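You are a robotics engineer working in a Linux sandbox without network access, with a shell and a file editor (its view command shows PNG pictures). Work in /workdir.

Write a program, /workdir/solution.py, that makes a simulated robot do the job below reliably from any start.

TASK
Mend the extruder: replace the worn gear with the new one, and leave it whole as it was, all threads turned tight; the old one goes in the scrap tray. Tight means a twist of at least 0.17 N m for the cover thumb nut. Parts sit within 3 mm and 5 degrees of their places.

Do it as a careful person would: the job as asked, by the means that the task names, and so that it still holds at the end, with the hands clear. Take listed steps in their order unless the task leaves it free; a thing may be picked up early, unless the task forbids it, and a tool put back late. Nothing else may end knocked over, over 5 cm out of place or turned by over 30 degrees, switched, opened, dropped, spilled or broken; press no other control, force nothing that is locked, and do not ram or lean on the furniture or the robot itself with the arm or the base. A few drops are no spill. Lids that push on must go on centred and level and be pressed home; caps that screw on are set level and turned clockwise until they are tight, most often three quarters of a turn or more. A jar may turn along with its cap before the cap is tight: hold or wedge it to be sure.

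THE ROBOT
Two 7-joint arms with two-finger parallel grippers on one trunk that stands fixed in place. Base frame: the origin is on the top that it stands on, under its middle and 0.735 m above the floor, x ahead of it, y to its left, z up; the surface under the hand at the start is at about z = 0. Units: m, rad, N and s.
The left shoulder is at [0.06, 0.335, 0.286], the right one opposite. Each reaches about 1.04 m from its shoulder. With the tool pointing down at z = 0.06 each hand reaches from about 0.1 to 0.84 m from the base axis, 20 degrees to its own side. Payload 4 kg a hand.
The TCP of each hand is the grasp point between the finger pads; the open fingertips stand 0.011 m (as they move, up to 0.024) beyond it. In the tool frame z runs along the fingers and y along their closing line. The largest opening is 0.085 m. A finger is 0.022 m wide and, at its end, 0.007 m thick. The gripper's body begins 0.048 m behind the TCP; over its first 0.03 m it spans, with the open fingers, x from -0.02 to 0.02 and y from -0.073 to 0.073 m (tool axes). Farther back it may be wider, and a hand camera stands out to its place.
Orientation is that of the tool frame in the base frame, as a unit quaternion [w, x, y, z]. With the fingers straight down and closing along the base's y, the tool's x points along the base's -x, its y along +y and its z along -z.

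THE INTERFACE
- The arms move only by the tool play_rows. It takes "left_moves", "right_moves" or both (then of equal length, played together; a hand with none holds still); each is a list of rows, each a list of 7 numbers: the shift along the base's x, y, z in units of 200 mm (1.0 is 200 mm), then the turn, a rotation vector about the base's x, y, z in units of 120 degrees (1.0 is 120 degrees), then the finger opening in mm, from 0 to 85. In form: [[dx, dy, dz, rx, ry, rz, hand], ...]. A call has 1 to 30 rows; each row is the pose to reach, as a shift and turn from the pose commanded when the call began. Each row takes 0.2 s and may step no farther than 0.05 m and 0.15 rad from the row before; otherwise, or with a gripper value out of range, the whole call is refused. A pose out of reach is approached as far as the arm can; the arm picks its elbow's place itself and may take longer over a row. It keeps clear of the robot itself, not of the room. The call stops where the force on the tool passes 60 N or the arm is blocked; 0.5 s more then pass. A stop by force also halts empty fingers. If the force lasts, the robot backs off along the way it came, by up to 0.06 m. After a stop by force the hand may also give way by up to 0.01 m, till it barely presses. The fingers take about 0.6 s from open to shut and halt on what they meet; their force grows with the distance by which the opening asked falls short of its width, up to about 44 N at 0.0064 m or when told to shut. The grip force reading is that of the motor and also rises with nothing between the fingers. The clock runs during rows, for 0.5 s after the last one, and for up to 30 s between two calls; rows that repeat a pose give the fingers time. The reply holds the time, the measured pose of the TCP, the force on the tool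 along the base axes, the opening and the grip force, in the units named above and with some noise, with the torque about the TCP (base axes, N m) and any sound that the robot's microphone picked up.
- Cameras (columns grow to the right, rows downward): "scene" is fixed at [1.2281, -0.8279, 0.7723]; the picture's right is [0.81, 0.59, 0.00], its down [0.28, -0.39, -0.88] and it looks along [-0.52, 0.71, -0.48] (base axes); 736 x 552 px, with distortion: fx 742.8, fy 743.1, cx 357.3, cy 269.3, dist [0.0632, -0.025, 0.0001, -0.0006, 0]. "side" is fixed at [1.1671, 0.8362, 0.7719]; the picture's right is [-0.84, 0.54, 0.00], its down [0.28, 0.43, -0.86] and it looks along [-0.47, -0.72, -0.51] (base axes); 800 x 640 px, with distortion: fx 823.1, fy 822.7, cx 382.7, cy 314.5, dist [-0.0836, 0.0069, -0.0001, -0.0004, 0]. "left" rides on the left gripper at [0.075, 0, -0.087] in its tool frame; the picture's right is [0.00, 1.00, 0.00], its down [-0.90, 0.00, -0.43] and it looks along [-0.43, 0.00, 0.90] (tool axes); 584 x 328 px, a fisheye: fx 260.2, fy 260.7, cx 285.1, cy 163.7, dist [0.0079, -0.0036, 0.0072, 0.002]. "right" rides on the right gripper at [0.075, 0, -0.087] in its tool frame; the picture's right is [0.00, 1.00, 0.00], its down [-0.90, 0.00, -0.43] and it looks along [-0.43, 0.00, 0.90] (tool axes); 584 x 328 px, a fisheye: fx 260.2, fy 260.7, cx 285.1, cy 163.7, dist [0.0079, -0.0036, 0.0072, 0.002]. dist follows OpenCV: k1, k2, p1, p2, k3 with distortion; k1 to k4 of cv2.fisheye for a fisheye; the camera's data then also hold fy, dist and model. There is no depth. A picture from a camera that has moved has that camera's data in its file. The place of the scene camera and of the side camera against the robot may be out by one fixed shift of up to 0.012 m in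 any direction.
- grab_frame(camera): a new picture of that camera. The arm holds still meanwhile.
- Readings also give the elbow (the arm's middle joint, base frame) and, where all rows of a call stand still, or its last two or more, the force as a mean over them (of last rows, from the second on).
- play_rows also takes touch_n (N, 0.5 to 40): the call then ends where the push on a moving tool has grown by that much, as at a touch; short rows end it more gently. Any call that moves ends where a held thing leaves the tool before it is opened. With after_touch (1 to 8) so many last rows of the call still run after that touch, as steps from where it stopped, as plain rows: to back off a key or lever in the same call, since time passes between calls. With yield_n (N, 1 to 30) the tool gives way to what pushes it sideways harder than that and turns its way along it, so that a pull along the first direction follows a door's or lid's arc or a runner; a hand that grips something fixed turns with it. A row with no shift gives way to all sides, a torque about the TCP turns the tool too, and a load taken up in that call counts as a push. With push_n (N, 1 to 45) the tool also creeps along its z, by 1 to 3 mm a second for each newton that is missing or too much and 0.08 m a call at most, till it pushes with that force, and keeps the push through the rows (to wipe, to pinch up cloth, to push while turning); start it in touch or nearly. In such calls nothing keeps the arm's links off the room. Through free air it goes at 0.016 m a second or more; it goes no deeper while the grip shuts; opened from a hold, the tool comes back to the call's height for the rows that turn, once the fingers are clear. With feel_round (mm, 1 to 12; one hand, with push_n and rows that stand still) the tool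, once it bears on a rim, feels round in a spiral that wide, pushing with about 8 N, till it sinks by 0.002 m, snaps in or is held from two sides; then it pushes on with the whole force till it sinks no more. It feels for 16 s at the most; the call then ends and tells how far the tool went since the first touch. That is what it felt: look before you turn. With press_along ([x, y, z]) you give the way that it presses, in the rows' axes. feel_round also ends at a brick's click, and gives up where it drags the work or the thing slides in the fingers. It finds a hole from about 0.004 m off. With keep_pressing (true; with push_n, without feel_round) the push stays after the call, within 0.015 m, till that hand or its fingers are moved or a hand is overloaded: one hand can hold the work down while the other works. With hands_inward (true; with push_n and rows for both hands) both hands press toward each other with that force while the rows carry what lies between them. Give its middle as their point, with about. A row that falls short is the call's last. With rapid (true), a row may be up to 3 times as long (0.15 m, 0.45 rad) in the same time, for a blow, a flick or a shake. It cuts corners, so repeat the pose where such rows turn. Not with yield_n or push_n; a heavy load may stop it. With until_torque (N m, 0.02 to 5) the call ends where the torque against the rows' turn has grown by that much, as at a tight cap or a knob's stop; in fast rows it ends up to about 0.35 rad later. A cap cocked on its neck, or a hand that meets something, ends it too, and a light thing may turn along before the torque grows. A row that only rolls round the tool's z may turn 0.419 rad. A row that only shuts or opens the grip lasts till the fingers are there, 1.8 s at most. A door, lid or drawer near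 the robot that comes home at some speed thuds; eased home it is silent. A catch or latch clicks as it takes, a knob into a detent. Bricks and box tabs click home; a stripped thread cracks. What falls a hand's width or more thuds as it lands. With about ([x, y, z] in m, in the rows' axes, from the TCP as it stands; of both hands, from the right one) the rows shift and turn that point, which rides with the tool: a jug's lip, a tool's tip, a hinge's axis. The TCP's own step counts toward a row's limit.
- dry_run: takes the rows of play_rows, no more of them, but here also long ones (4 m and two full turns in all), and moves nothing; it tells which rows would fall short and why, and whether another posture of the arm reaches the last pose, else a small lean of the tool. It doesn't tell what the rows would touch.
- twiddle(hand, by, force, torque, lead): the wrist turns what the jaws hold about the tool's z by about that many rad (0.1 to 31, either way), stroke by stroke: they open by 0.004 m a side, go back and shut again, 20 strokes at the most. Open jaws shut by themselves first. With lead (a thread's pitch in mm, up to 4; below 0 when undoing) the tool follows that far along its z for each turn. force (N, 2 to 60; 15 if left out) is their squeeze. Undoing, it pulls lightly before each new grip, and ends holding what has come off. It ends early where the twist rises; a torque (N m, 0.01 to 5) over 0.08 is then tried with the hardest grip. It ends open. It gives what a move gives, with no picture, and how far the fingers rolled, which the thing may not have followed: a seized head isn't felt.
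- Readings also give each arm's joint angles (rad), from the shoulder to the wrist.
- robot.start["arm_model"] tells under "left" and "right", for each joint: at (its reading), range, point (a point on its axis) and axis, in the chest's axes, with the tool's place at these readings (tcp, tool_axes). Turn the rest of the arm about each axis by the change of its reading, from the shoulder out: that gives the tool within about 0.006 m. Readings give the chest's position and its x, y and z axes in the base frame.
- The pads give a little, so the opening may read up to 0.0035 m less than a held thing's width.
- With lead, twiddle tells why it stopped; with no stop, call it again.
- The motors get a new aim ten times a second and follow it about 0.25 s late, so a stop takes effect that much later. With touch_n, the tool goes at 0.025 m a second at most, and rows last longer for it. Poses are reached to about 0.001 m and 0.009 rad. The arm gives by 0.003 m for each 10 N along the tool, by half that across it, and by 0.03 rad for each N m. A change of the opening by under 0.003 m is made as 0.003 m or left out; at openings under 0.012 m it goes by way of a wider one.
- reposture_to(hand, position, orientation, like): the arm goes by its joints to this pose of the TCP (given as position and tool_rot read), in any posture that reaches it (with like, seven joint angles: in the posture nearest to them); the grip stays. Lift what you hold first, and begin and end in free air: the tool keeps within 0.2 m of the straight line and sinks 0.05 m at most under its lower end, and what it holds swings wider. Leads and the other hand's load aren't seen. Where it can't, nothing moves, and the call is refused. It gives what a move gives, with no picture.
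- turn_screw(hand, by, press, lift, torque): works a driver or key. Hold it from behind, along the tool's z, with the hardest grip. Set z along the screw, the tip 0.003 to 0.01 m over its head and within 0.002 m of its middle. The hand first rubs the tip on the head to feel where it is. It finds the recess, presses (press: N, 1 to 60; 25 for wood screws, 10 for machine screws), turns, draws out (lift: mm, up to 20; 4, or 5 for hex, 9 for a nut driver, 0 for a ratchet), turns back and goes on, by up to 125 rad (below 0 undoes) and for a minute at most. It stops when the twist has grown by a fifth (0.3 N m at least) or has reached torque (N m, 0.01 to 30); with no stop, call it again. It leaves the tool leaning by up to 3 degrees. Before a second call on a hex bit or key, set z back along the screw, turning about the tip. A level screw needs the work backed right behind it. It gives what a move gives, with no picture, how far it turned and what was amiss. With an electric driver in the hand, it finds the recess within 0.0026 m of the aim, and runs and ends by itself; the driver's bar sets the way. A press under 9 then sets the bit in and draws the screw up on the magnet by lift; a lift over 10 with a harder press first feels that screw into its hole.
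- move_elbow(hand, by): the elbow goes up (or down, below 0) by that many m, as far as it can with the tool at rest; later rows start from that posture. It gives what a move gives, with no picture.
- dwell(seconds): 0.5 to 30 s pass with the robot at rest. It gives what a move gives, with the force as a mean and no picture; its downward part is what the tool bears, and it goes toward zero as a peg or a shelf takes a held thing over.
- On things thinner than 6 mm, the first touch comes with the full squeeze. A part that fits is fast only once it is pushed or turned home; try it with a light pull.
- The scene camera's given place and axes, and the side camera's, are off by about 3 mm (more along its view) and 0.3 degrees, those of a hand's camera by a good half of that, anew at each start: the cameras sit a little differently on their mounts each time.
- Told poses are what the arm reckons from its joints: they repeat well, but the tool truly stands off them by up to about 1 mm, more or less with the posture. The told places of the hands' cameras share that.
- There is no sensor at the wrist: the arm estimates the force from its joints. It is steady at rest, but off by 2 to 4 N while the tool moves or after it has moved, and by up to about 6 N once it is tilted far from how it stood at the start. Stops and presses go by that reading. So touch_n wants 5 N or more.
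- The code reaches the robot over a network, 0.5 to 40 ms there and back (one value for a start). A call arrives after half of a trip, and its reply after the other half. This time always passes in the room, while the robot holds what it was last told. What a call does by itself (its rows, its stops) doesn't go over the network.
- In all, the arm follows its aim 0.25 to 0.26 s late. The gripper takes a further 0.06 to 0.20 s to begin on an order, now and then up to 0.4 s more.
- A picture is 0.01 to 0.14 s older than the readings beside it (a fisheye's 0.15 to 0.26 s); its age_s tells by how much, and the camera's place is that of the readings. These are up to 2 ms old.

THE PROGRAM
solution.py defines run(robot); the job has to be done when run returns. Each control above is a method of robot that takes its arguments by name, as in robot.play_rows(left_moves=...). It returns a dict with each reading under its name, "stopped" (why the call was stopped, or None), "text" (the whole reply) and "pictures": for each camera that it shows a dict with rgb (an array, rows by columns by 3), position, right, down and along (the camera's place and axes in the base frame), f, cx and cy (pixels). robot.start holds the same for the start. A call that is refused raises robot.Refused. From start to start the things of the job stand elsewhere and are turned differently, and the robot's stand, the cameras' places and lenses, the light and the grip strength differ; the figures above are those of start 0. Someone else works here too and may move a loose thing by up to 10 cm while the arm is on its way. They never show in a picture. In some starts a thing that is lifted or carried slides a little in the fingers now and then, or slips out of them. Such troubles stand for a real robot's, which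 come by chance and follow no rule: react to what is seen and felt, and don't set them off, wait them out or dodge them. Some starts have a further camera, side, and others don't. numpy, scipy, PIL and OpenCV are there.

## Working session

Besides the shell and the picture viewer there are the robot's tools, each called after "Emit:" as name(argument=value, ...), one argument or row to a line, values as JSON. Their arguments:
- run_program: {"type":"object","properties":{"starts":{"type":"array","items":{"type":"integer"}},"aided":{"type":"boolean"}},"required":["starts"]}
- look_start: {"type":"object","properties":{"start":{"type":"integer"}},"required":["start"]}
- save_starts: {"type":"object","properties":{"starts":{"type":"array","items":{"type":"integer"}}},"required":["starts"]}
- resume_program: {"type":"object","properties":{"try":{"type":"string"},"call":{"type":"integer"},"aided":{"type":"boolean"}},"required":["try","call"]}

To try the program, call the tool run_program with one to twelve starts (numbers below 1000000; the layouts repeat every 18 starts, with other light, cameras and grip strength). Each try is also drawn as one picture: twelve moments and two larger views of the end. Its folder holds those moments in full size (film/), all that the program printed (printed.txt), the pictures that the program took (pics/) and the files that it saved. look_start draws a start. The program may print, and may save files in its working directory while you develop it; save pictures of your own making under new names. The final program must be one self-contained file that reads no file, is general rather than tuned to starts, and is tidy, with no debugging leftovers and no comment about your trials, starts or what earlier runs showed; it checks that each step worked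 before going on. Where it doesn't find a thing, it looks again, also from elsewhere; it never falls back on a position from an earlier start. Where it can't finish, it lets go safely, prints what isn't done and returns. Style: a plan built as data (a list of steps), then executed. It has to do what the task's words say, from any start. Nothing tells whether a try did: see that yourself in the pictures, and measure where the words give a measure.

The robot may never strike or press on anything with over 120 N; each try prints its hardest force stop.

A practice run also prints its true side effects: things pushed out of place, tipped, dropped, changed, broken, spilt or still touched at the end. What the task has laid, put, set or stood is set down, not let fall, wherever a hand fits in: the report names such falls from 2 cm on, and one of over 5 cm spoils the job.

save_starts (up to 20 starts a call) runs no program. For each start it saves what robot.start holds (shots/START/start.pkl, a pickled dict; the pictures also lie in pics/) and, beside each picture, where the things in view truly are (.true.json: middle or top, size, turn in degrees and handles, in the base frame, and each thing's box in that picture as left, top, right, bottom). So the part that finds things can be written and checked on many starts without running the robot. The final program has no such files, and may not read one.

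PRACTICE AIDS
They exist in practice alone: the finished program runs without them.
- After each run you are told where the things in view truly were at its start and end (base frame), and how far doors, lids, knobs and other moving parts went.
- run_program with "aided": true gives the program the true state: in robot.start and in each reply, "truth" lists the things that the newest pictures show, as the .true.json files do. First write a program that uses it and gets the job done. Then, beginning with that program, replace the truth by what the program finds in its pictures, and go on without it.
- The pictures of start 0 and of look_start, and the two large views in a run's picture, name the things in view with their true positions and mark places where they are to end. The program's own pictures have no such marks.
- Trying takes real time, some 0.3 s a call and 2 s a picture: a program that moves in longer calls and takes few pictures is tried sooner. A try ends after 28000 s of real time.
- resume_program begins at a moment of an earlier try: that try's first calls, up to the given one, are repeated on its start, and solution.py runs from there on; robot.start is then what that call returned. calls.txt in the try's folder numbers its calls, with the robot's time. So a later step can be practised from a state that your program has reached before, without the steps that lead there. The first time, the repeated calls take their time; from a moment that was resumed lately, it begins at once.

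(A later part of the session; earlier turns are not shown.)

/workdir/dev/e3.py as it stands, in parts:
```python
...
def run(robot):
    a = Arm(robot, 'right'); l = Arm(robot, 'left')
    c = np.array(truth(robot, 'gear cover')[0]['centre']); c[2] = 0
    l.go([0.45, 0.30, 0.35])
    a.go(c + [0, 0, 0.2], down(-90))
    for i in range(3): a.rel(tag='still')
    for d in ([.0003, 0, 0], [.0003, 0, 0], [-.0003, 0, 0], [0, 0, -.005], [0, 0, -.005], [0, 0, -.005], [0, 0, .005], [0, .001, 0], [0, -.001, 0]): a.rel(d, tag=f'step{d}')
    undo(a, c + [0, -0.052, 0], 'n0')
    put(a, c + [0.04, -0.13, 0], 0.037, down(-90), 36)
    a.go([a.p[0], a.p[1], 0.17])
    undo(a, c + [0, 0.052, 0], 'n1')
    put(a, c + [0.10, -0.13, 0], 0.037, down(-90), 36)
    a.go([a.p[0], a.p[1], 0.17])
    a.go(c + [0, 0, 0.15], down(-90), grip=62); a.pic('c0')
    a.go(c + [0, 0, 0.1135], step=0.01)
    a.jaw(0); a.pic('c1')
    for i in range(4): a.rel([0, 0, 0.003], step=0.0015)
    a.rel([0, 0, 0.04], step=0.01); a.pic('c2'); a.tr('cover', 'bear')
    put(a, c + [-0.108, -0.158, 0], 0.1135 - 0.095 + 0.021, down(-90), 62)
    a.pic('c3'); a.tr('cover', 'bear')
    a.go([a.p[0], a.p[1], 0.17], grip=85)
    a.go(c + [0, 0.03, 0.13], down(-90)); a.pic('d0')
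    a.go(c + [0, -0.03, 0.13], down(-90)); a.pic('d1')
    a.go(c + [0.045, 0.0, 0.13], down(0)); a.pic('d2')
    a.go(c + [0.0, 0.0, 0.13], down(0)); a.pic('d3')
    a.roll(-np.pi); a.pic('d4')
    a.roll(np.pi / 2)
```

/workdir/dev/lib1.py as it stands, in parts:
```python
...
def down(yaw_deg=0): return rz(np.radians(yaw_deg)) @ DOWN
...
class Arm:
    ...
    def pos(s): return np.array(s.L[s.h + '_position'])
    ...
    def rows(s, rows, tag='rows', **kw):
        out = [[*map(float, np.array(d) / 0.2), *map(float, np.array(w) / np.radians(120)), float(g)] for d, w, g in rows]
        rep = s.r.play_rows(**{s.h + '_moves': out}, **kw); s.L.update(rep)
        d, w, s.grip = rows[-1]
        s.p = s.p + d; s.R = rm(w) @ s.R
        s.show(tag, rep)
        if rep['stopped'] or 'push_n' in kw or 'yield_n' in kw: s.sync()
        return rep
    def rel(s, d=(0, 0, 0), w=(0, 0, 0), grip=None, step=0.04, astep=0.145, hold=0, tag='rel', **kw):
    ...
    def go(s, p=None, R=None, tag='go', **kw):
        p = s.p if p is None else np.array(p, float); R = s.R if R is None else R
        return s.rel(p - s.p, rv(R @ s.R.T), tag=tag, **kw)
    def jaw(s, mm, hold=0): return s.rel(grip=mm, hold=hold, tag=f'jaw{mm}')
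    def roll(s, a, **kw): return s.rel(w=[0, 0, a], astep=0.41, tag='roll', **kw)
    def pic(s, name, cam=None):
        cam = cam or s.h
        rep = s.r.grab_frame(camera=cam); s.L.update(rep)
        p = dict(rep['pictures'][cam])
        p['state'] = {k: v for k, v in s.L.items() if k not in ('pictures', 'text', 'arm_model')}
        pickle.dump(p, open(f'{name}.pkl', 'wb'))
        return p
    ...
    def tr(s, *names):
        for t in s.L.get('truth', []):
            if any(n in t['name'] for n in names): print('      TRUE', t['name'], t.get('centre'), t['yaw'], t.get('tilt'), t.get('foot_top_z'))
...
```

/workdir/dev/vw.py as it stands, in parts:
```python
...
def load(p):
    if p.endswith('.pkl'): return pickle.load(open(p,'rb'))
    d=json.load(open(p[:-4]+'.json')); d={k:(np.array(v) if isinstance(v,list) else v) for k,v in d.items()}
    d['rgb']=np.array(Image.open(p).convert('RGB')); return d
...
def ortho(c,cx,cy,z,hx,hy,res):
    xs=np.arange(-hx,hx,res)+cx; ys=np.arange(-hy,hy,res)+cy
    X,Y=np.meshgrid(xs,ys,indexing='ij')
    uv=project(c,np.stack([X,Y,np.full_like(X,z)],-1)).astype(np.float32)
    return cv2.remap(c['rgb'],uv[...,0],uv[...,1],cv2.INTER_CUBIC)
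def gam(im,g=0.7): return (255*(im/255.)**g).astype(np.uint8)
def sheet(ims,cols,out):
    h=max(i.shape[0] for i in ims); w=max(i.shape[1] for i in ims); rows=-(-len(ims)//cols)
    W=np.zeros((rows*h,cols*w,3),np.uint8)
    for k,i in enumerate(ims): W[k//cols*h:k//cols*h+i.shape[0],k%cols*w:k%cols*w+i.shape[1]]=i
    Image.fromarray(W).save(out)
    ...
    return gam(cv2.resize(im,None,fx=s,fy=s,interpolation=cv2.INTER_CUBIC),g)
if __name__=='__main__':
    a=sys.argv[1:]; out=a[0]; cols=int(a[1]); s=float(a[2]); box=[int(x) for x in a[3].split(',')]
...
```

View /workdir/v/a.png

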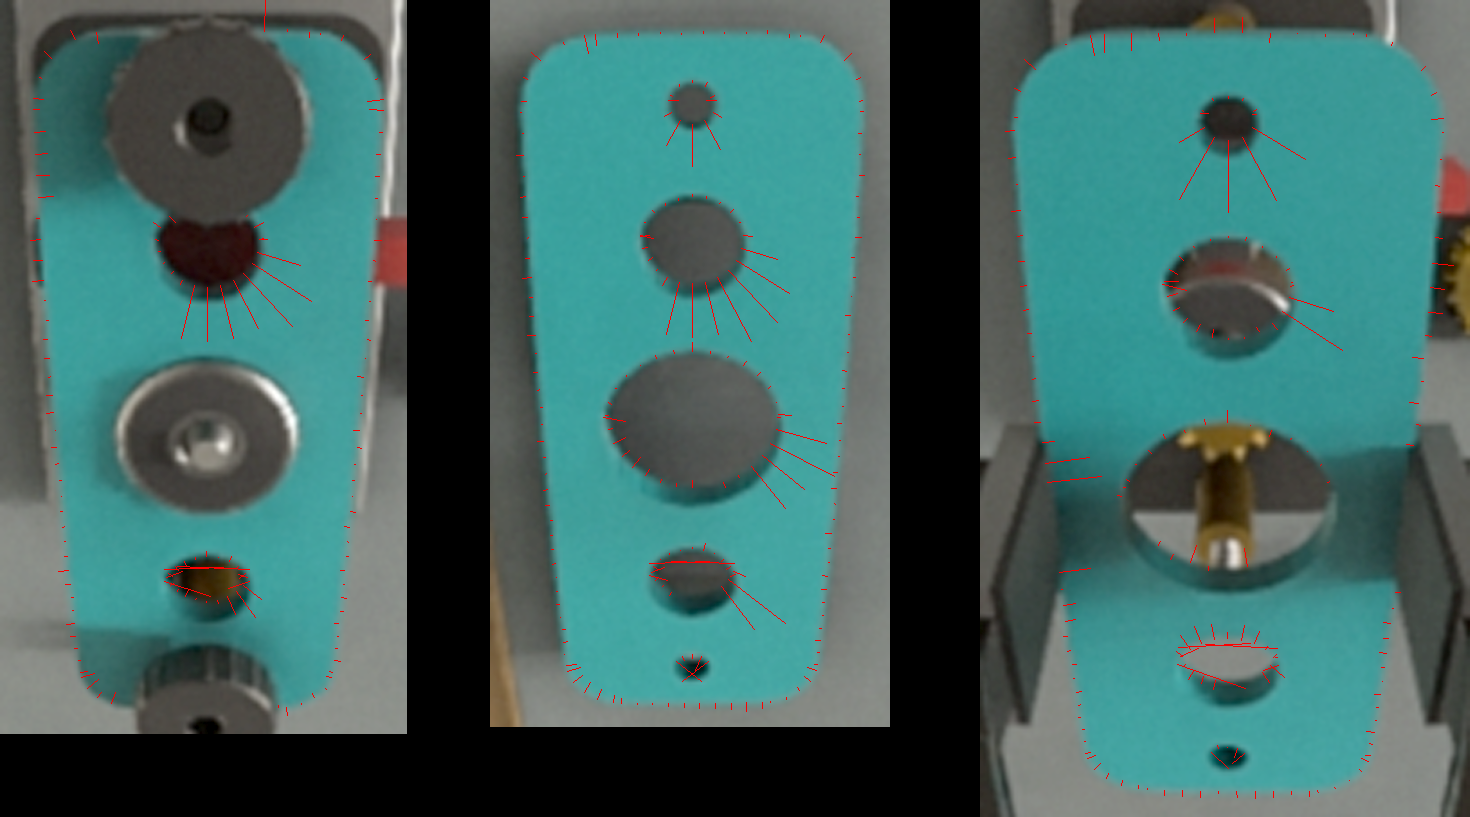

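```bash
cd /workdir/dev; cat > g3.py <<'EOF'
from geo import *
def grid(o,cx,cy,hx,hy,res,c0=(0.57,-0.07)):
    o=o.copy()
    for k in range(-100,101,10):
        r=int(round((c0[0]+k/1000-(cx-hx))/res)); q=int(round((c0[1]+k/1000-(cy-hy))/res))
        if 0<=r<o.shape[0]: o[r,::4]=(0,255,0); cv2.putText(o,str(k),(0,r),0,.45,(255,255,0))
        if 0<=q<o.shape[1]: o[::4,q]=(0,255,0); cv2.putText(o,str(k),(q,12),0,.45,(255,255,0))
    return o
if __name__=='__main__':
    ims=[]
    for f,z,cy in [('d1',0.090,-0.05),('d2',0.090,-0.05),('d0',0.090,-0.05),('d2',0.077,-0.085),('d4',0.077,-0.085),('d3',0.077,-0.085)]:
        c=load(f'/workdir/runs/005_start0/{f}.pkl')
        a=(0.58,cy,0.042,0.03,0.00011) if z>.08 else (0.57,cy,0.026,0.03,0.00011)
        ims.append(grid(gam(ortho(c,a[0],a[1],z,*a[2:])),*a))
    sheet(ims,3,'/workdir/v/a.png')
EOF
python3 g3.py
```

```text
(no output)
```

View /workdir/v/a.png

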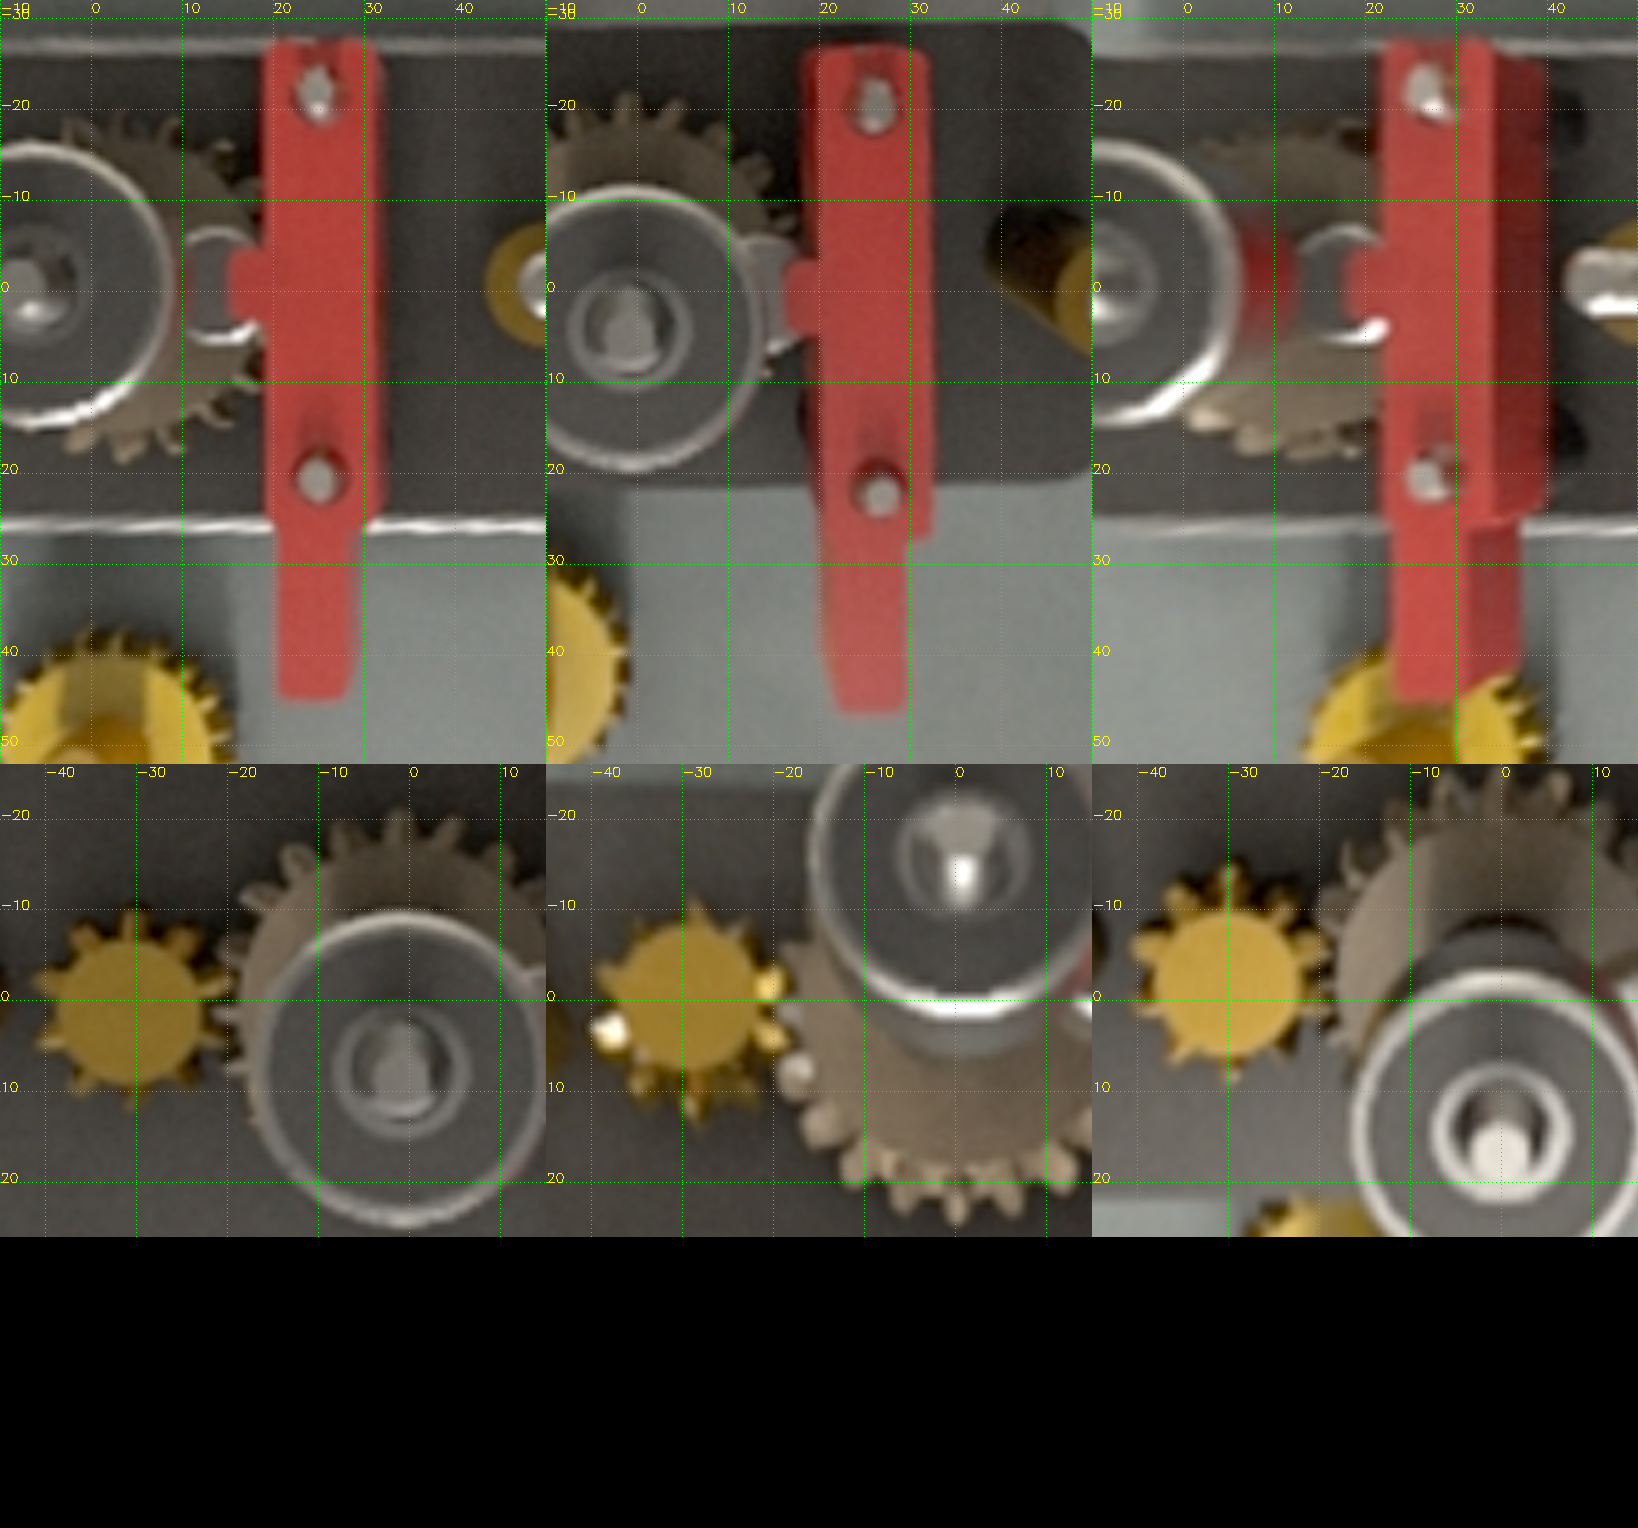

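```bash
cd /workdir/dev; cat > g4.py <<'EOF'
from geo import *
ims=[]
for s in range(18):
    st=pickle.load(open(f'/workdir/shots/{s}/start.pkl','rb'))
    T={t['name']:t for t in json.load(open(f'/workdir/shots/{s}/pics/000_scene.true.json'))['things']}
    c=T['gear cover']['centre']
    o=ortho(st['pictures']['right'],c[0]-0.02,c[1],0.011,0.18,0.32,0.0012); cv2.putText(o,str(s),(5,20),0,.7,(255,0,255),2); ims.append(o)
sheet(ims,3,'/workdir/v/a.png')
EOF
python3 g4.py; tail -2 ../runs/005_start0/calls.txt
```

```text
106 244.0 s grab_frame
107 245.7 s play_rows
```

View /workdir/v/a.png

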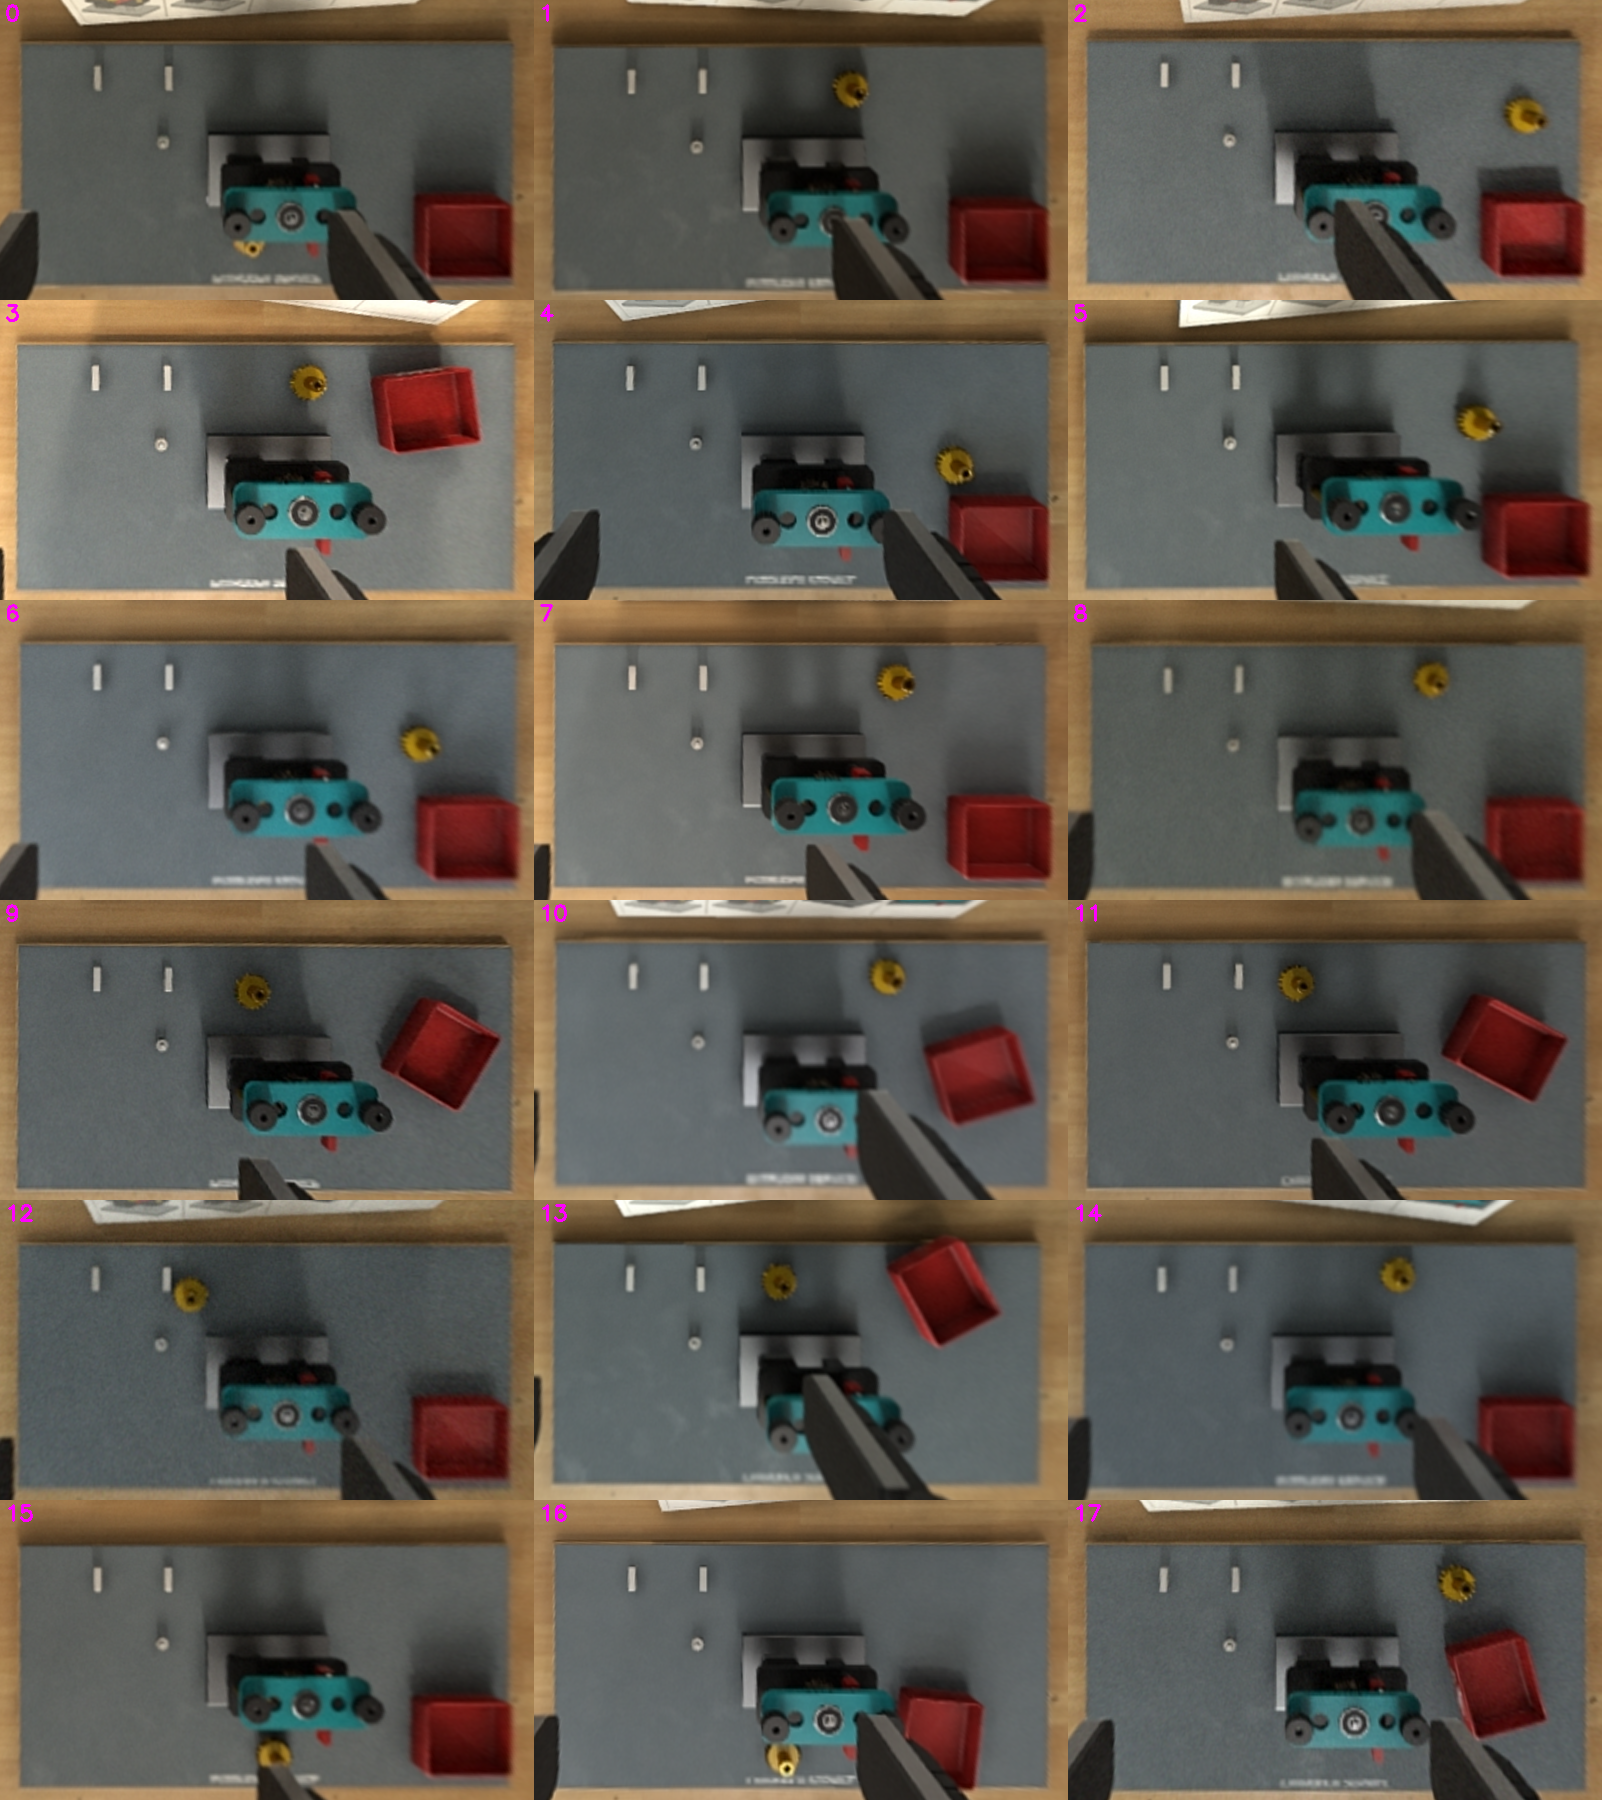

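```bash
cd /workdir; cat > dev/e4.py <<'EOF'
def put(a, p, z, R, grip, name):
    a.go([p[0], p[1], a.p[2]], R)
    a.go([p[0], p[1], z + 0.006])
    a.rel([0, 0, -0.014], step=0.002, touch_n=5, tag='touch')
    zt = a.pos()[2]
    a.jaw(grip)
    a.rel([0, 0, 0.03], step=0.015, hold=1); a.pic(name)
    return np.array([p[0], p[1], zt])
def take(a, p, R, grip, name, up, top=0.17):
    a.go([a.p[0], a.p[1], top]); a.go([p[0], p[1], top], R, grip=grip)
    a.go(p + Z * 0.03, hold=1); a.pic(name + '0')
    a.go(p, step=0.01); a.jaw(0, hold=1); a.pic(name + '1')
    a.rel(Z * 0.006, step=0.002); a.rel(Z * up, step=0.006)
    a.go([a.p[0], a.p[1], top], hold=1); a.pic(name + '2')
def fit(a, p, R, free, name, grip):
    a.go([p[0], p[1], a.p[2]], R)
    a.go(p + Z * (free + 0.003), hold=1); a.pic(name + '3')
    a.rel(-Z * (free + 0.008), step=0.002, touch_n=8, tag='INSERT')
    print('   short by', (a.pos()[2] - p[2]) * 1000)
    if a.pos()[2] - p[2] > 0.002:
        a.pic(name + 'x')
        a.rel(hold=3, push_n=8, feel_round=3, tag='feel')
        print('   short by', (a.pos()[2] - p[2]) * 1000)
    a.jaw(grip); a.rel(Z * 0.03, step=0.01, hold=1); a.pic(name + '4')
def run(robot):
    a = Arm(robot, 'right')
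    c = np.array([0.57, -0.0698, 0]); R = down(-90)
    pb = c + [0, 0, 0.1195]; pi = c + [0.0095, 0.026, 0.097]; pg = c + [0, 0, 0.1035]
    take(a, pb, R, 42, 'b', 0.012); a.tr('bear')
    qb = put(a, c + [-0.02, -0.21, 0], 0.1195 - 0.083, R, 42, 'bp'); a.tr('bear')
    take(a, pi, R, 85, 'i', 0.012); a.tr('idler')
    qi = put(a, c + [0.08, -0.21, 0], 0.097 - 0.069, R, 85, 'ip'); a.tr('idler')
    take(a, pg, R, 28, 'w', 0.036); a.tr('worn', 'idler')
    put(a, c + [-0.05, 0.12, 0], 0.1035 - 0.058, R, 28, 'wp'); a.tr('worn')
    a.go([a.p[0], a.p[1], 0.15]); a.go(c + [0, -0.04, 0.14], grip=85, hold=1); a.pic('bare0')
    a.go(c + [0, 0.0, 0.14], hold=1); a.pic('bare1')
    take(a, np.array([0.652, -0.092, 0.0455]), down(-179), 28, 'g', 0.006); a.tr('new')
    fit(a, pg, down(-83), 0.037, 'g', 28); a.tr('new')
    take(a, qi, R, 85, 'I', 0.006); fit(a, pi, R, 0.015, 'I', 85); a.tr('idler')
    take(a, qb, R, 42, 'B', 0.006); fit(a, pb, R, 0.013, 'B', 42); a.tr('bear')
    take(a, np.array([0.4625, -0.2275, 0.0392]), R, 62, 'C', 0.006); fit(a, c + [0, 0, 0.1135], R, 0.014, 'C', 62); a.tr('cover', 'bear', 'idler', 'new')
    take(a, np.array([0.6105, -0.2002, 0.038]), R, 38, 'N', 0.006)
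    n = c + [0, -0.052, 0.128]
    a.go([n[0], n[1], a.p[2]], R); a.go(n + Z * 0.012, hold=1); a.pic('N3')
    a.rel(-Z * 0.012, step=0.002, touch_n=6, tag='NUT'); a.pic('N4'); a.tr('nut')
EOF
cat dev/lib1.py dev/e4.py > solution.py
```

```text
(no output)
```

Emit:
resume_program(
  try="005_start0",
  call=107,
  aided=true,
)

```text
start 0: the program ran to its end; ended at 393 s after 144 calls; force stops 0; side effects: extruder nut0 is still touched; picture: runs/006_start0/film.png
truly, at the start (base frame, m): new gear middle [0.652, -0.092, 0.024], turned 102.0 degrees; idler arm middle [0.58, -0.049, 0.086], turned 90.0 degrees; shaft bearing middle [0.57, -0.07, 0.099], turned 90.0 degrees; gear cover middle [0.57, -0.07, 0.098], turned 90.0 degrees; cover thumb nut middle [0.57, -0.122, 0.108], turned 90.0 degrees; cover thumb nut middle [0.57, -0.018, 0.108], turned 90.0 degrees; worn gear middle [0.57, -0.07, 0.082], turned 90.0 degrees; extruder scrap top [0.645, 0.155, 0.015], turned 90.0 degrees; leaflet middle [0.291, -0.098, 0.133], turned 94.0 degrees; extruder body middle [0.57, -0.07, 0.059], turned 90.0 degrees; extruder service board middle [0.57, -0.07, 0.011], turned 90.0 degrees; scrap tray middle [0.645, 0.155, 0.023], turned 90.0 degrees
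truly, at the end (base frame, m): new gear middle [0.57, -0.07, 0.082], turned -161.0 degrees; idler arm middle [0.579, -0.049, 0.086], turned 90.0 degrees; shaft bearing middle [0.57, -0.07, 0.099], turned 90.0 degrees; gear cover middle [0.57, -0.07, 0.098], turned 90.0 degrees; cover thumb nut middle [0.57, -0.122, 0.114], turned -179.0 degrees; cover thumb nut middle [0.669, -0.201, 0.018], turned 177.0 degrees; worn gear middle [0.52, 0.052, 0.024], turned 90.0 degrees; extruder scrap top [0.645, 0.155, 0.015], turned 90.0 degrees; extruder body middle [0.57, -0.07, 0.059], turned 90.0 degrees; extruder service board middle [0.57, -0.07, 0.011], turned 90.0 degrees; leaflet middle [0.291, -0.098, 0.133], turned 94.0 degrees; scrap tray middle [0.645, 0.155, 0.023], turned 90.0 degrees
570.4 -70.5 114.0) e(0.0 0.0 -0.1) tilt(-0.0 -0.2) yaw=-90.1 F(-1.1 0.0 0.3) T(0.00 -0.20 0.02) o=62.7/0 j7=0.91 ez=0.57 
rel t=380.1 p(570.0 -70.6 143.9) e(-0.4 -0.1 -0.2) tilt(-0.0 -0.2) yaw=-90.1 F(0.2 -0.2 -1.4) T(0.01 -0.03 -0.03) o=62.7/0 j7=0.92 ez=0.58 
      TRUE new gear [0.57, -0.07, 0.082] -161.0 0 [0.069, 0.094]
      TRUE idler arm [0.579, -0.049, 0.086] 90.0 0 [0.08, 0.091]
      TRUE shaft bearing [0.57, -0.07, 0.099] 90.0 0 [0.094, 0.103]
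      TRUE gear cover [0.57, -0.07, 0.098] 90.0 0 [0.095, 0.101]
      TRUE cover thumb nut [0.61, -0.2, 0.018] -179.0 0 [0.011, 0.025]
      TRUE cover thumb nut [0.669, -0.201, 0.018] 177.0 0 [0.011, 0.025]
go t=380.9 p(570.3 -70.6 169.5) e(-0.1 -0.1 -0.5) tilt(-0.0 -0.2) yaw=-90.1 F(-0.7 -0.9 -0.9) T(0.23 -0.21 -0.04) o=62.4/0 j7=0.93 ez=0.59 
go t=382.2 p(610.4 -199.8 169.5) e(-0.1 0.4 -0.5) tilt(0.1 0.2) yaw=-90.0 F(0.2 2.2 -0.5) T(-0.33 -0.04 -0.02) o=37.5/0 j7=1.17 ez=0.60 
go t=383.5 p(610.1 -199.5 67.7) e(-0.4 0.7 -0.3) tilt(0.1 -0.1) yaw=-90.0 F(0.0 0.5 -0.3) T(0.02 -0.13 -0.05) o=37.5/0 j7=1.12 ez=0.56 
go t=384.7 p(610.2 -199.3 37.4) e(-0.3 0.9 -0.6) tilt(0.0 -0.2) yaw=-90.0 F(-1.2 -0.2 -0.5) T(-0.08 -0.24 -0.02) o=37.5/0 j7=1.11 ez=0.54 
jaw0 t=386.0 p(610.6 -200.1 37.6) e(0.1 0.1 -0.4) tilt(0.1 -0.1) yaw=-90.0 F(-1.4 -0.2 -0.3) T(0.01 -0.31 -0.04) o=24.9/44 j7=1.11 ez=0.54 
rel t=387.2 p(610.3 -200.1 44.1) e(-0.2 0.1 0.1) tilt(0.2 0.0) yaw=-90.0 F(-0.9 -0.7 -1.1) T(0.12 -0.20 -0.11) o=24.9/44 j7=1.12 ez=0.55 
rel t=387.9 p(609.8 -200.1 49.9) e(-0.7 0.1 -0.1) tilt(0.1 -0.1) yaw=-90.0 F(-0.3 0.1 -2.3) T(0.03 -0.08 0.03) o=24.9/44 j7=1.12 ez=0.55 
go t=389.2 p(610.0 -199.8 170.1) e(-0.5 0.4 0.1) tilt(0.2 0.0) yaw=-90.0 F(0.1 -0.4 -2.1) T(0.01 -0.01 -0.03) o=24.9/43 j7=1.16 ez=0.60 
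go t=390.4 p(570.0 -122.5 170.4) e(0.0 -0.7 0.4) tilt(0.1 -0.1) yaw=-90.2 F(1.3 -1.2 -0.5) T(0.14 -0.03 -0.05) o=24.9/44 j7=1.00 ez=0.61 
go t=391.3 p(569.5 -121.7 139.6) e(-0.5 0.1 -0.4) tilt(0.1 -0.1) yaw=-90.0 F(0.2 -0.8 -1.8) T(0.02 -0.12 0.06) o=24.9/44 j7=0.99 ez=0.60 
NUT t=392.8 p(569.9 -121.7 133.4) e(-0.1 0.1 5.4) tilt(0.0 -0.2) yaw=-90.0 F(-0.5 -0.3 -0.5) T(0.02 -0.02 0.03) o=24.9/44 j7=0.99 ez=0.59 ["stopped in row 5 (right hand): the force on the tool changed by as much as was asked; the commanded pose now lies on the row's line, as far along as the tool got"]
      TRUE cover thumb nut [0.57, -0.122, 0.114] -179.0 0 [0.107, 0.121]
      TRUE cover thumb nut [0.669, -0.201, 0.018] 177.0 0 [0.011, 0.025]
```

```bash
cd /workdir; grep -v '^go' runs/006_start0/printed.txt | cut -c1-170 | sed 's/ T([^)]*)//; s/ j7=.* ez=[0-9.]*//'
```

```text
jaw0 t=251.3 p(570.0 -69.5 119.6) e(0.0 0.3 0.1) tilt(-0.0 -0.2) yaw=-90.1 F(-0.8 0.5 0.2) o=27.9/44 
rel t=252.5 p(569.8 -69.8 125.2) e(-0.2 0.0 -0.3) tilt(-0.0 -0.2) yaw=-90.1 F(-0.3 0.4 0.0) o=27.9/44 
rel t=253.4 p(570.0 -69.8 137.9) e(0.0 0.0 0.4) tilt(-0.0 -0.2) yaw=-90.1 F(-1.3 -1.0 -0.9) o=27.9/44 
      TRUE shaft bearing [0.57, -0.071, 0.149] 90.0 1 [0.144, 0.154]
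touch t=258.9 p(549.7 -280.2 36.7) e(-0.3 -0.4 8.2) tilt(-0.0 -0.2) yaw=-90.1 F(-0.1 1.1 -0.2) o=27.9/44 ["stopped in row 5 (right han
jaw42 t=260.0 p(549.7 -280.2 36.6) e(0.0 0.0 -0.1) tilt(-0.0 -0.2) yaw=-90.1 F(-0.3 1.0 -0.7) o=41.7/0 
rel t=261.1 p(549.8 -279.7 67.1) e(0.1 0.5 0.4) tilt(-0.0 -0.2) yaw=-90.1 F(1.0 0.1 -1.7) o=41.7/0 
      TRUE shaft bearing [0.55, -0.28, 0.016] 90.0 0 [0.011, 0.02]
jaw0 t=267.8 p(580.0 -43.4 97.1) e(0.5 0.4 0.1) tilt(-0.1 -0.1) yaw=-90.2 F(2.2 0.5 2.6) o=72.9/44 
rel t=268.9 p(579.7 -43.7 103.4) e(0.2 0.1 0.4) tilt(0.0 0.0) yaw=-90.2 F(1.0 0.4 -1.2) o=72.9/43 
rel t=269.9 p(579.6 -43.4 114.8) e(0.1 0.4 -0.2) tilt(-0.1 -0.1) yaw=-90.2 F(-0.1 0.0 -2.2) o=72.9/43 
      TRUE idler arm [0.58, -0.048, 0.159] 90.0 0 [0.153, 0.165]
touch t=276.0 p(650.2 -279.3 28.4) e(0.2 0.5 8.4) tilt(0.1 -0.1) yaw=-90.2 F(-1.0 -0.2 -0.2) o=72.9/44 ["stopped in row 5 (right hand)
jaw85 t=277.1 p(650.2 -279.3 28.3) e(0.0 0.0 -0.1) tilt(0.1 -0.1) yaw=-90.2 F(-0.2 0.0 -1.3) o=84.9/0 
rel t=278.3 p(650.2 -279.9 57.9) e(0.0 -0.6 -0.5) tilt(0.1 -0.1) yaw=-90.2 F(-0.6 -0.6 -1.4) o=84.9/0 
      TRUE idler arm [0.65, -0.285, 0.017] 90.0 0 [0.011, 0.022]
jaw0 t=286.2 p(570.4 -70.9 103.0) e(0.4 -1.1 -0.5) tilt(-0.2 0.1) yaw=-89.7 F(0.0 0.0 -1.0) o=15.9/44 
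rel t=287.4 p(570.4 -70.9 109.0) e(0.4 -1.1 -0.5) tilt(-0.1 0.1) yaw=-89.7 F(-1.4 -2.5 -2.2) o=15.9/44 
rel t=289.3 p(570.7 -70.8 145.7) e(0.7 -1.0 0.2) tilt(-0.1 0.1) yaw=-89.7 F(0.4 0.4 -1.8) o=15.9/44 
      TRUE idler arm [0.65, -0.285, 0.017] 90.0 0 [0.011, 0.022]
      TRUE worn gear [0.571, -0.07, 0.148] 90.0 0 [0.136, 0.161]
touch t=295.3 p(520.4 51.0 44.8) e(0.4 0.8 7.3) tilt(-0.0 0.2) yaw=-89.8 F(-2.1 -0.6 0.0) o=15.9/44 ["stopped in row 6 (right hand): t
jaw28 t=297.0 p(520.1 49.6 44.9) e(-0.3 -1.4 0.1) tilt(-0.0 0.2) yaw=-89.8 F(-1.4 -0.2 -0.8) o=27.6/0 
rel t=298.1 p(520.4 50.2 74.3) e(0.0 -0.8 -0.5) tilt(-0.0 0.2) yaw=-89.8 F(-0.7 -1.6 -0.7) o=27.6/0 
      TRUE worn gear [0.52, 0.052, 0.024] 90.0 0 [0.011, 0.036]
jaw0 t=309.2 p(651.4 -93.1 44.6) e(-0.6 -1.1 -0.9) tilt(0.0 0.0) yaw=-178.9 F(-0.5 0.4 0.0) o=15.6/44 
rel t=310.4 p(651.7 -92.6 50.7) e(-0.3 -0.6 -0.8) tilt(0.0 0.0) yaw=-178.9 F(-0.8 0.9 -1.0) o=15.6/44 
rel t=311.1 p(651.4 -92.7 56.6) e(-0.6 -0.7 -0.9) tilt(-0.1 -0.1) yaw=-178.9 F(0.2 -1.2 -1.4) o=15.6/44 
      TRUE new gear [0.652, -0.093, 0.149] 103.0 1 [0.136, 0.162]
INSERT t=321.4 p(570.0 -70.9 102.3) e(0.0 -1.1 3.8) tilt(-0.2 0.3) yaw=-83.2 F(-1.6 -1.6 7.1) o=15.6/43 
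   short by -1.1999999999999926
jaw28 t=322.8 p(569.7 -70.9 102.2) e(-0.3 -1.1 3.7) tilt(-0.1 0.2) yaw=-83.2 F(0.0 -0.7 0.4) o=28.5/0 
rel t=324.1 p(569.9 -71.1 128.4) e(-0.1 -1.3 -0.1) tilt(-0.1 0.2) yaw=-83.2 F(0.6 -0.3 0.3) o=28.5/0 
      TRUE new gear [0.57, -0.07, 0.082] -161.0 0 [0.069, 0.094]
jaw0 t=331.3 p(649.8 -280.6 27.9) e(-0.2 -0.8 -0.5) tilt(-0.2 0.1) yaw=-90.2 F(-0.6 -0.5 0.4) o=72.9/44 
rel t=332.4 p(649.5 -280.8 34.4) e(-0.5 -1.0 0.0) tilt(-0.2 0.1) yaw=-90.2 F(-0.5 0.0 0.1) o=72.9/44 
rel t=333.2 p(649.9 -280.2 39.6) e(-0.1 -0.4 -0.8) tilt(-0.2 0.1) yaw=-90.2 F(1.2 -1.2 -1.9) o=72.9/43 
INSERT t=341.1 p(579.1 -44.7 96.8) e(-0.4 -0.9 4.8) tilt(-0.1 -0.1) yaw=-89.9 F(-0.8 0.3 0.1) o=72.9/44 ["stopped in row 12 (right ha
   short by -0.20000000000000573
jaw85 t=342.0 p(579.1 -44.7 96.7) e(0.0 0.0 -0.1) tilt(-0.1 -0.1) yaw=-89.9 F(-0.6 0.5 -0.5) o=84.9/0 
rel t=343.3 p(579.5 -45.1 126.7) e(0.4 -0.4 -0.1) tilt(0.0 -0.2) yaw=-89.9 F(-1.0 -0.6 -0.4) o=84.9/0 
      TRUE idler arm [0.579, -0.049, 0.086] 90.0 0 [0.08, 0.091]
jaw0 t=350.0 p(549.9 -279.9 36.0) e(-0.1 -0.1 -0.7) tilt(-0.1 0.2) yaw=-90.2 F(-1.0 -1.9 0.9) o=27.9/44 
rel t=351.2 p(549.5 -279.7 42.6) e(-0.5 0.1 -0.1) tilt(-0.1 0.2) yaw=-90.2 F(-0.6 -1.3 -0.7) o=27.9/44 
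rel t=351.9 p(550.0 -279.6 48.7) e(0.0 0.2 0.0) tilt(-0.1 0.2) yaw=-90.2 F(-0.1 -0.8 -0.2) o=27.9/44 
INSERT t=359.3 p(570.0 -69.5 119.2) e(0.0 0.3 4.7) tilt(-0.1 0.2) yaw=-90.2 F(-1.1 -1.7 -0.2) o=27.9/43 ["stopped in row 11 (right hand
   short by -0.2999999999999947
jaw42 t=360.2 p(569.9 -69.6 119.1) e(-0.1 -0.1 -0.1) tilt(-0.1 0.2) yaw=-90.2 F(-1.0 -1.9 -0.7) o=41.7/0 
rel t=361.5 p(569.7 -70.0 148.8) e(-0.3 -0.5 -0.4) tilt(-0.1 0.2) yaw=-90.2 F(0.5 -0.5 -1.6) o=41.7/0 
      TRUE shaft bearing [0.57, -0.07, 0.099] 90.0 0 [0.094, 0.103]
jaw0 t=369.2 p(462.8 -227.9 39.4) e(0.3 -0.4 0.2) tilt(-0.0 -0.2) yaw=-90.1 F(1.3 -0.6 -1.3) o=48.0/44 
rel t=370.4 p(462.8 -228.5 45.8) e(0.3 -1.0 0.6) tilt(-0.0 -0.2) yaw=-90.1 F(0.7 -0.9 -2.0) o=48.0/44 
rel t=371.1 p(462.6 -227.7 50.9) e(0.1 -0.2 -0.3) tilt(0.1 -0.2) yaw=-90.1 F(0.0 -0.6 -1.9) o=48.0/44 
INSERT t=377.9 p(570.4 -70.5 114.1) e(0.4 -0.7 5.6) tilt(-0.0 -0.2) yaw=-90.1 F(-1.4 -0.3 0.9) o=48.0/44 ["stopped in row 11 (right han
   short by 0.5999999999999894
jaw62 t=378.8 p(570.4 -70.5 114.0) e(0.0 0.0 -0.1) tilt(-0.0 -0.2) yaw=-90.1 F(-1.1 0.0 0.3) o=62.7/0 
rel t=380.1 p(570.0 -70.6 143.9) e(-0.4 -0.1 -0.2) tilt(-0.0 -0.2) yaw=-90.1 F(0.2 -0.2 -1.4) o=62.7/0 
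      TRUE new gear [0.57, -0.07, 0.082] -161.0 0 [0.069, 0.094]
      TRUE idler arm [0.579, -0.049, 0.086] 90.0 0 [0.08, 0.091]
      TRUE shaft bearing [0.57, -0.07, 0.099] 90.0 0 [0.094, 0.103]
      TRUE gear cover [0.57, -0.07, 0.098] 90.0 0 [0.095, 0.101]
      TRUE cover thumb nut [0.61, -0.2, 0.018] -179.0 0 [0.011, 0.025]
      TRUE cover thumb nut [0.669, -0.201, 0.018] 177.0 0 [0.011, 0.025]
jaw0 t=386.0 p(610.6 -200.1 37.6) e(0.1 0.1 -0.4) tilt(0.1 -0.1) yaw=-90.0 F(-1.4 -0.2 -0.3) o=24.9/44 
rel t=387.2 p(610.3 -200.1 44.1) e(-0.2 0.1 0.1) tilt(0.2 0.0) yaw=-90.0 F(-0.9 -0.7 -1.1) o=24.9/44 
rel t=387.9 p(609.8 -200.1 49.9) e(-0.7 0.1 -0.1) tilt(0.1 -0.1) yaw=-90.0 F(-0.3 0.1 -2.3) o=24.9/44 
NUT t=392.8 p(569.9 -121.7 133.4) e(-0.1 0.1 5.4) tilt(0.0 -0.2) yaw=-90.0 F(-0.5 -0.3 -0.5) o=24.9/44 ["stopped in row 5 (right hand):
      TRUE cover thumb nut [0.57, -0.122, 0.114] -179.0 0 [0.107, 0.121]
      TRUE cover thumb nut [0.669, -0.201, 0.018] 177.0 0 [0.011, 0.025]
```

```bash
cd /workdir; tail -1 runs/006_start0/calls.txt; cat > dev/e5.py <<'EOF'
def stroke(a, S, g, **kw):
    N = int(np.ceil(S / 0.41))
    return a.rows([(O, O, g)] + [(O, -Z * S * k / N, g) for k in range(1, N + 1)], 'do', **kw)
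def back(a, S, dz, g=32):
    N = int(np.ceil(S / 0.41)); up = Z * dz
    return a.rows([(O, O, g)] + [(up, O, g)] + [(up, Z * S * k / N, g) for k in range(1, N + 1)], 'back')
def look(a): a.pic('tmp'); a.tr('nut')
def run(robot):
    a = Arm(robot, 'right'); a.grip = 0
    c = np.array([0.57, -0.0698, 0]); R = down(-90)
    a.go(c + [0, -0.052, 0.1334], R)
    a.rel(-Z * 0.0015, hold=1, tag='press')
    a.roll(np.radians(90)); look(a)
    stroke(a, 5.1, 0, until_torque=0.12); look(a)
    a.rel(Z * 0.005, step=0.002, hold=1, tag='pull'); a.rel(-Z * 0.005, step=0.002)
    back(a, 5.1, 0)
    for i in range(8):
        R0 = a.R
        rep = stroke(a, 5.1, 23.5, until_torque=0.12); look(a)
        if rep['stopped']: break
        back(a, 5.1, -0.0008)
    a.rel(hold=2, tag='rest')
    for i in range(8):
        a.rel(w=-Z * 0.06, hold=1, tag='light')
    look(a)
    a.jaw(32, hold=1); a.roll(0.8); a.jaw(0, hold=1)
    for i in range(14):
        a.rel(w=-Z * 0.06, hold=1, tag='hard')
        if i % 4 == 3: look(a)
    look(a)
EOF
cat dev/lib1.py dev/e5.py > solution.py
```

```text
251 392.8 s grab_frame
```

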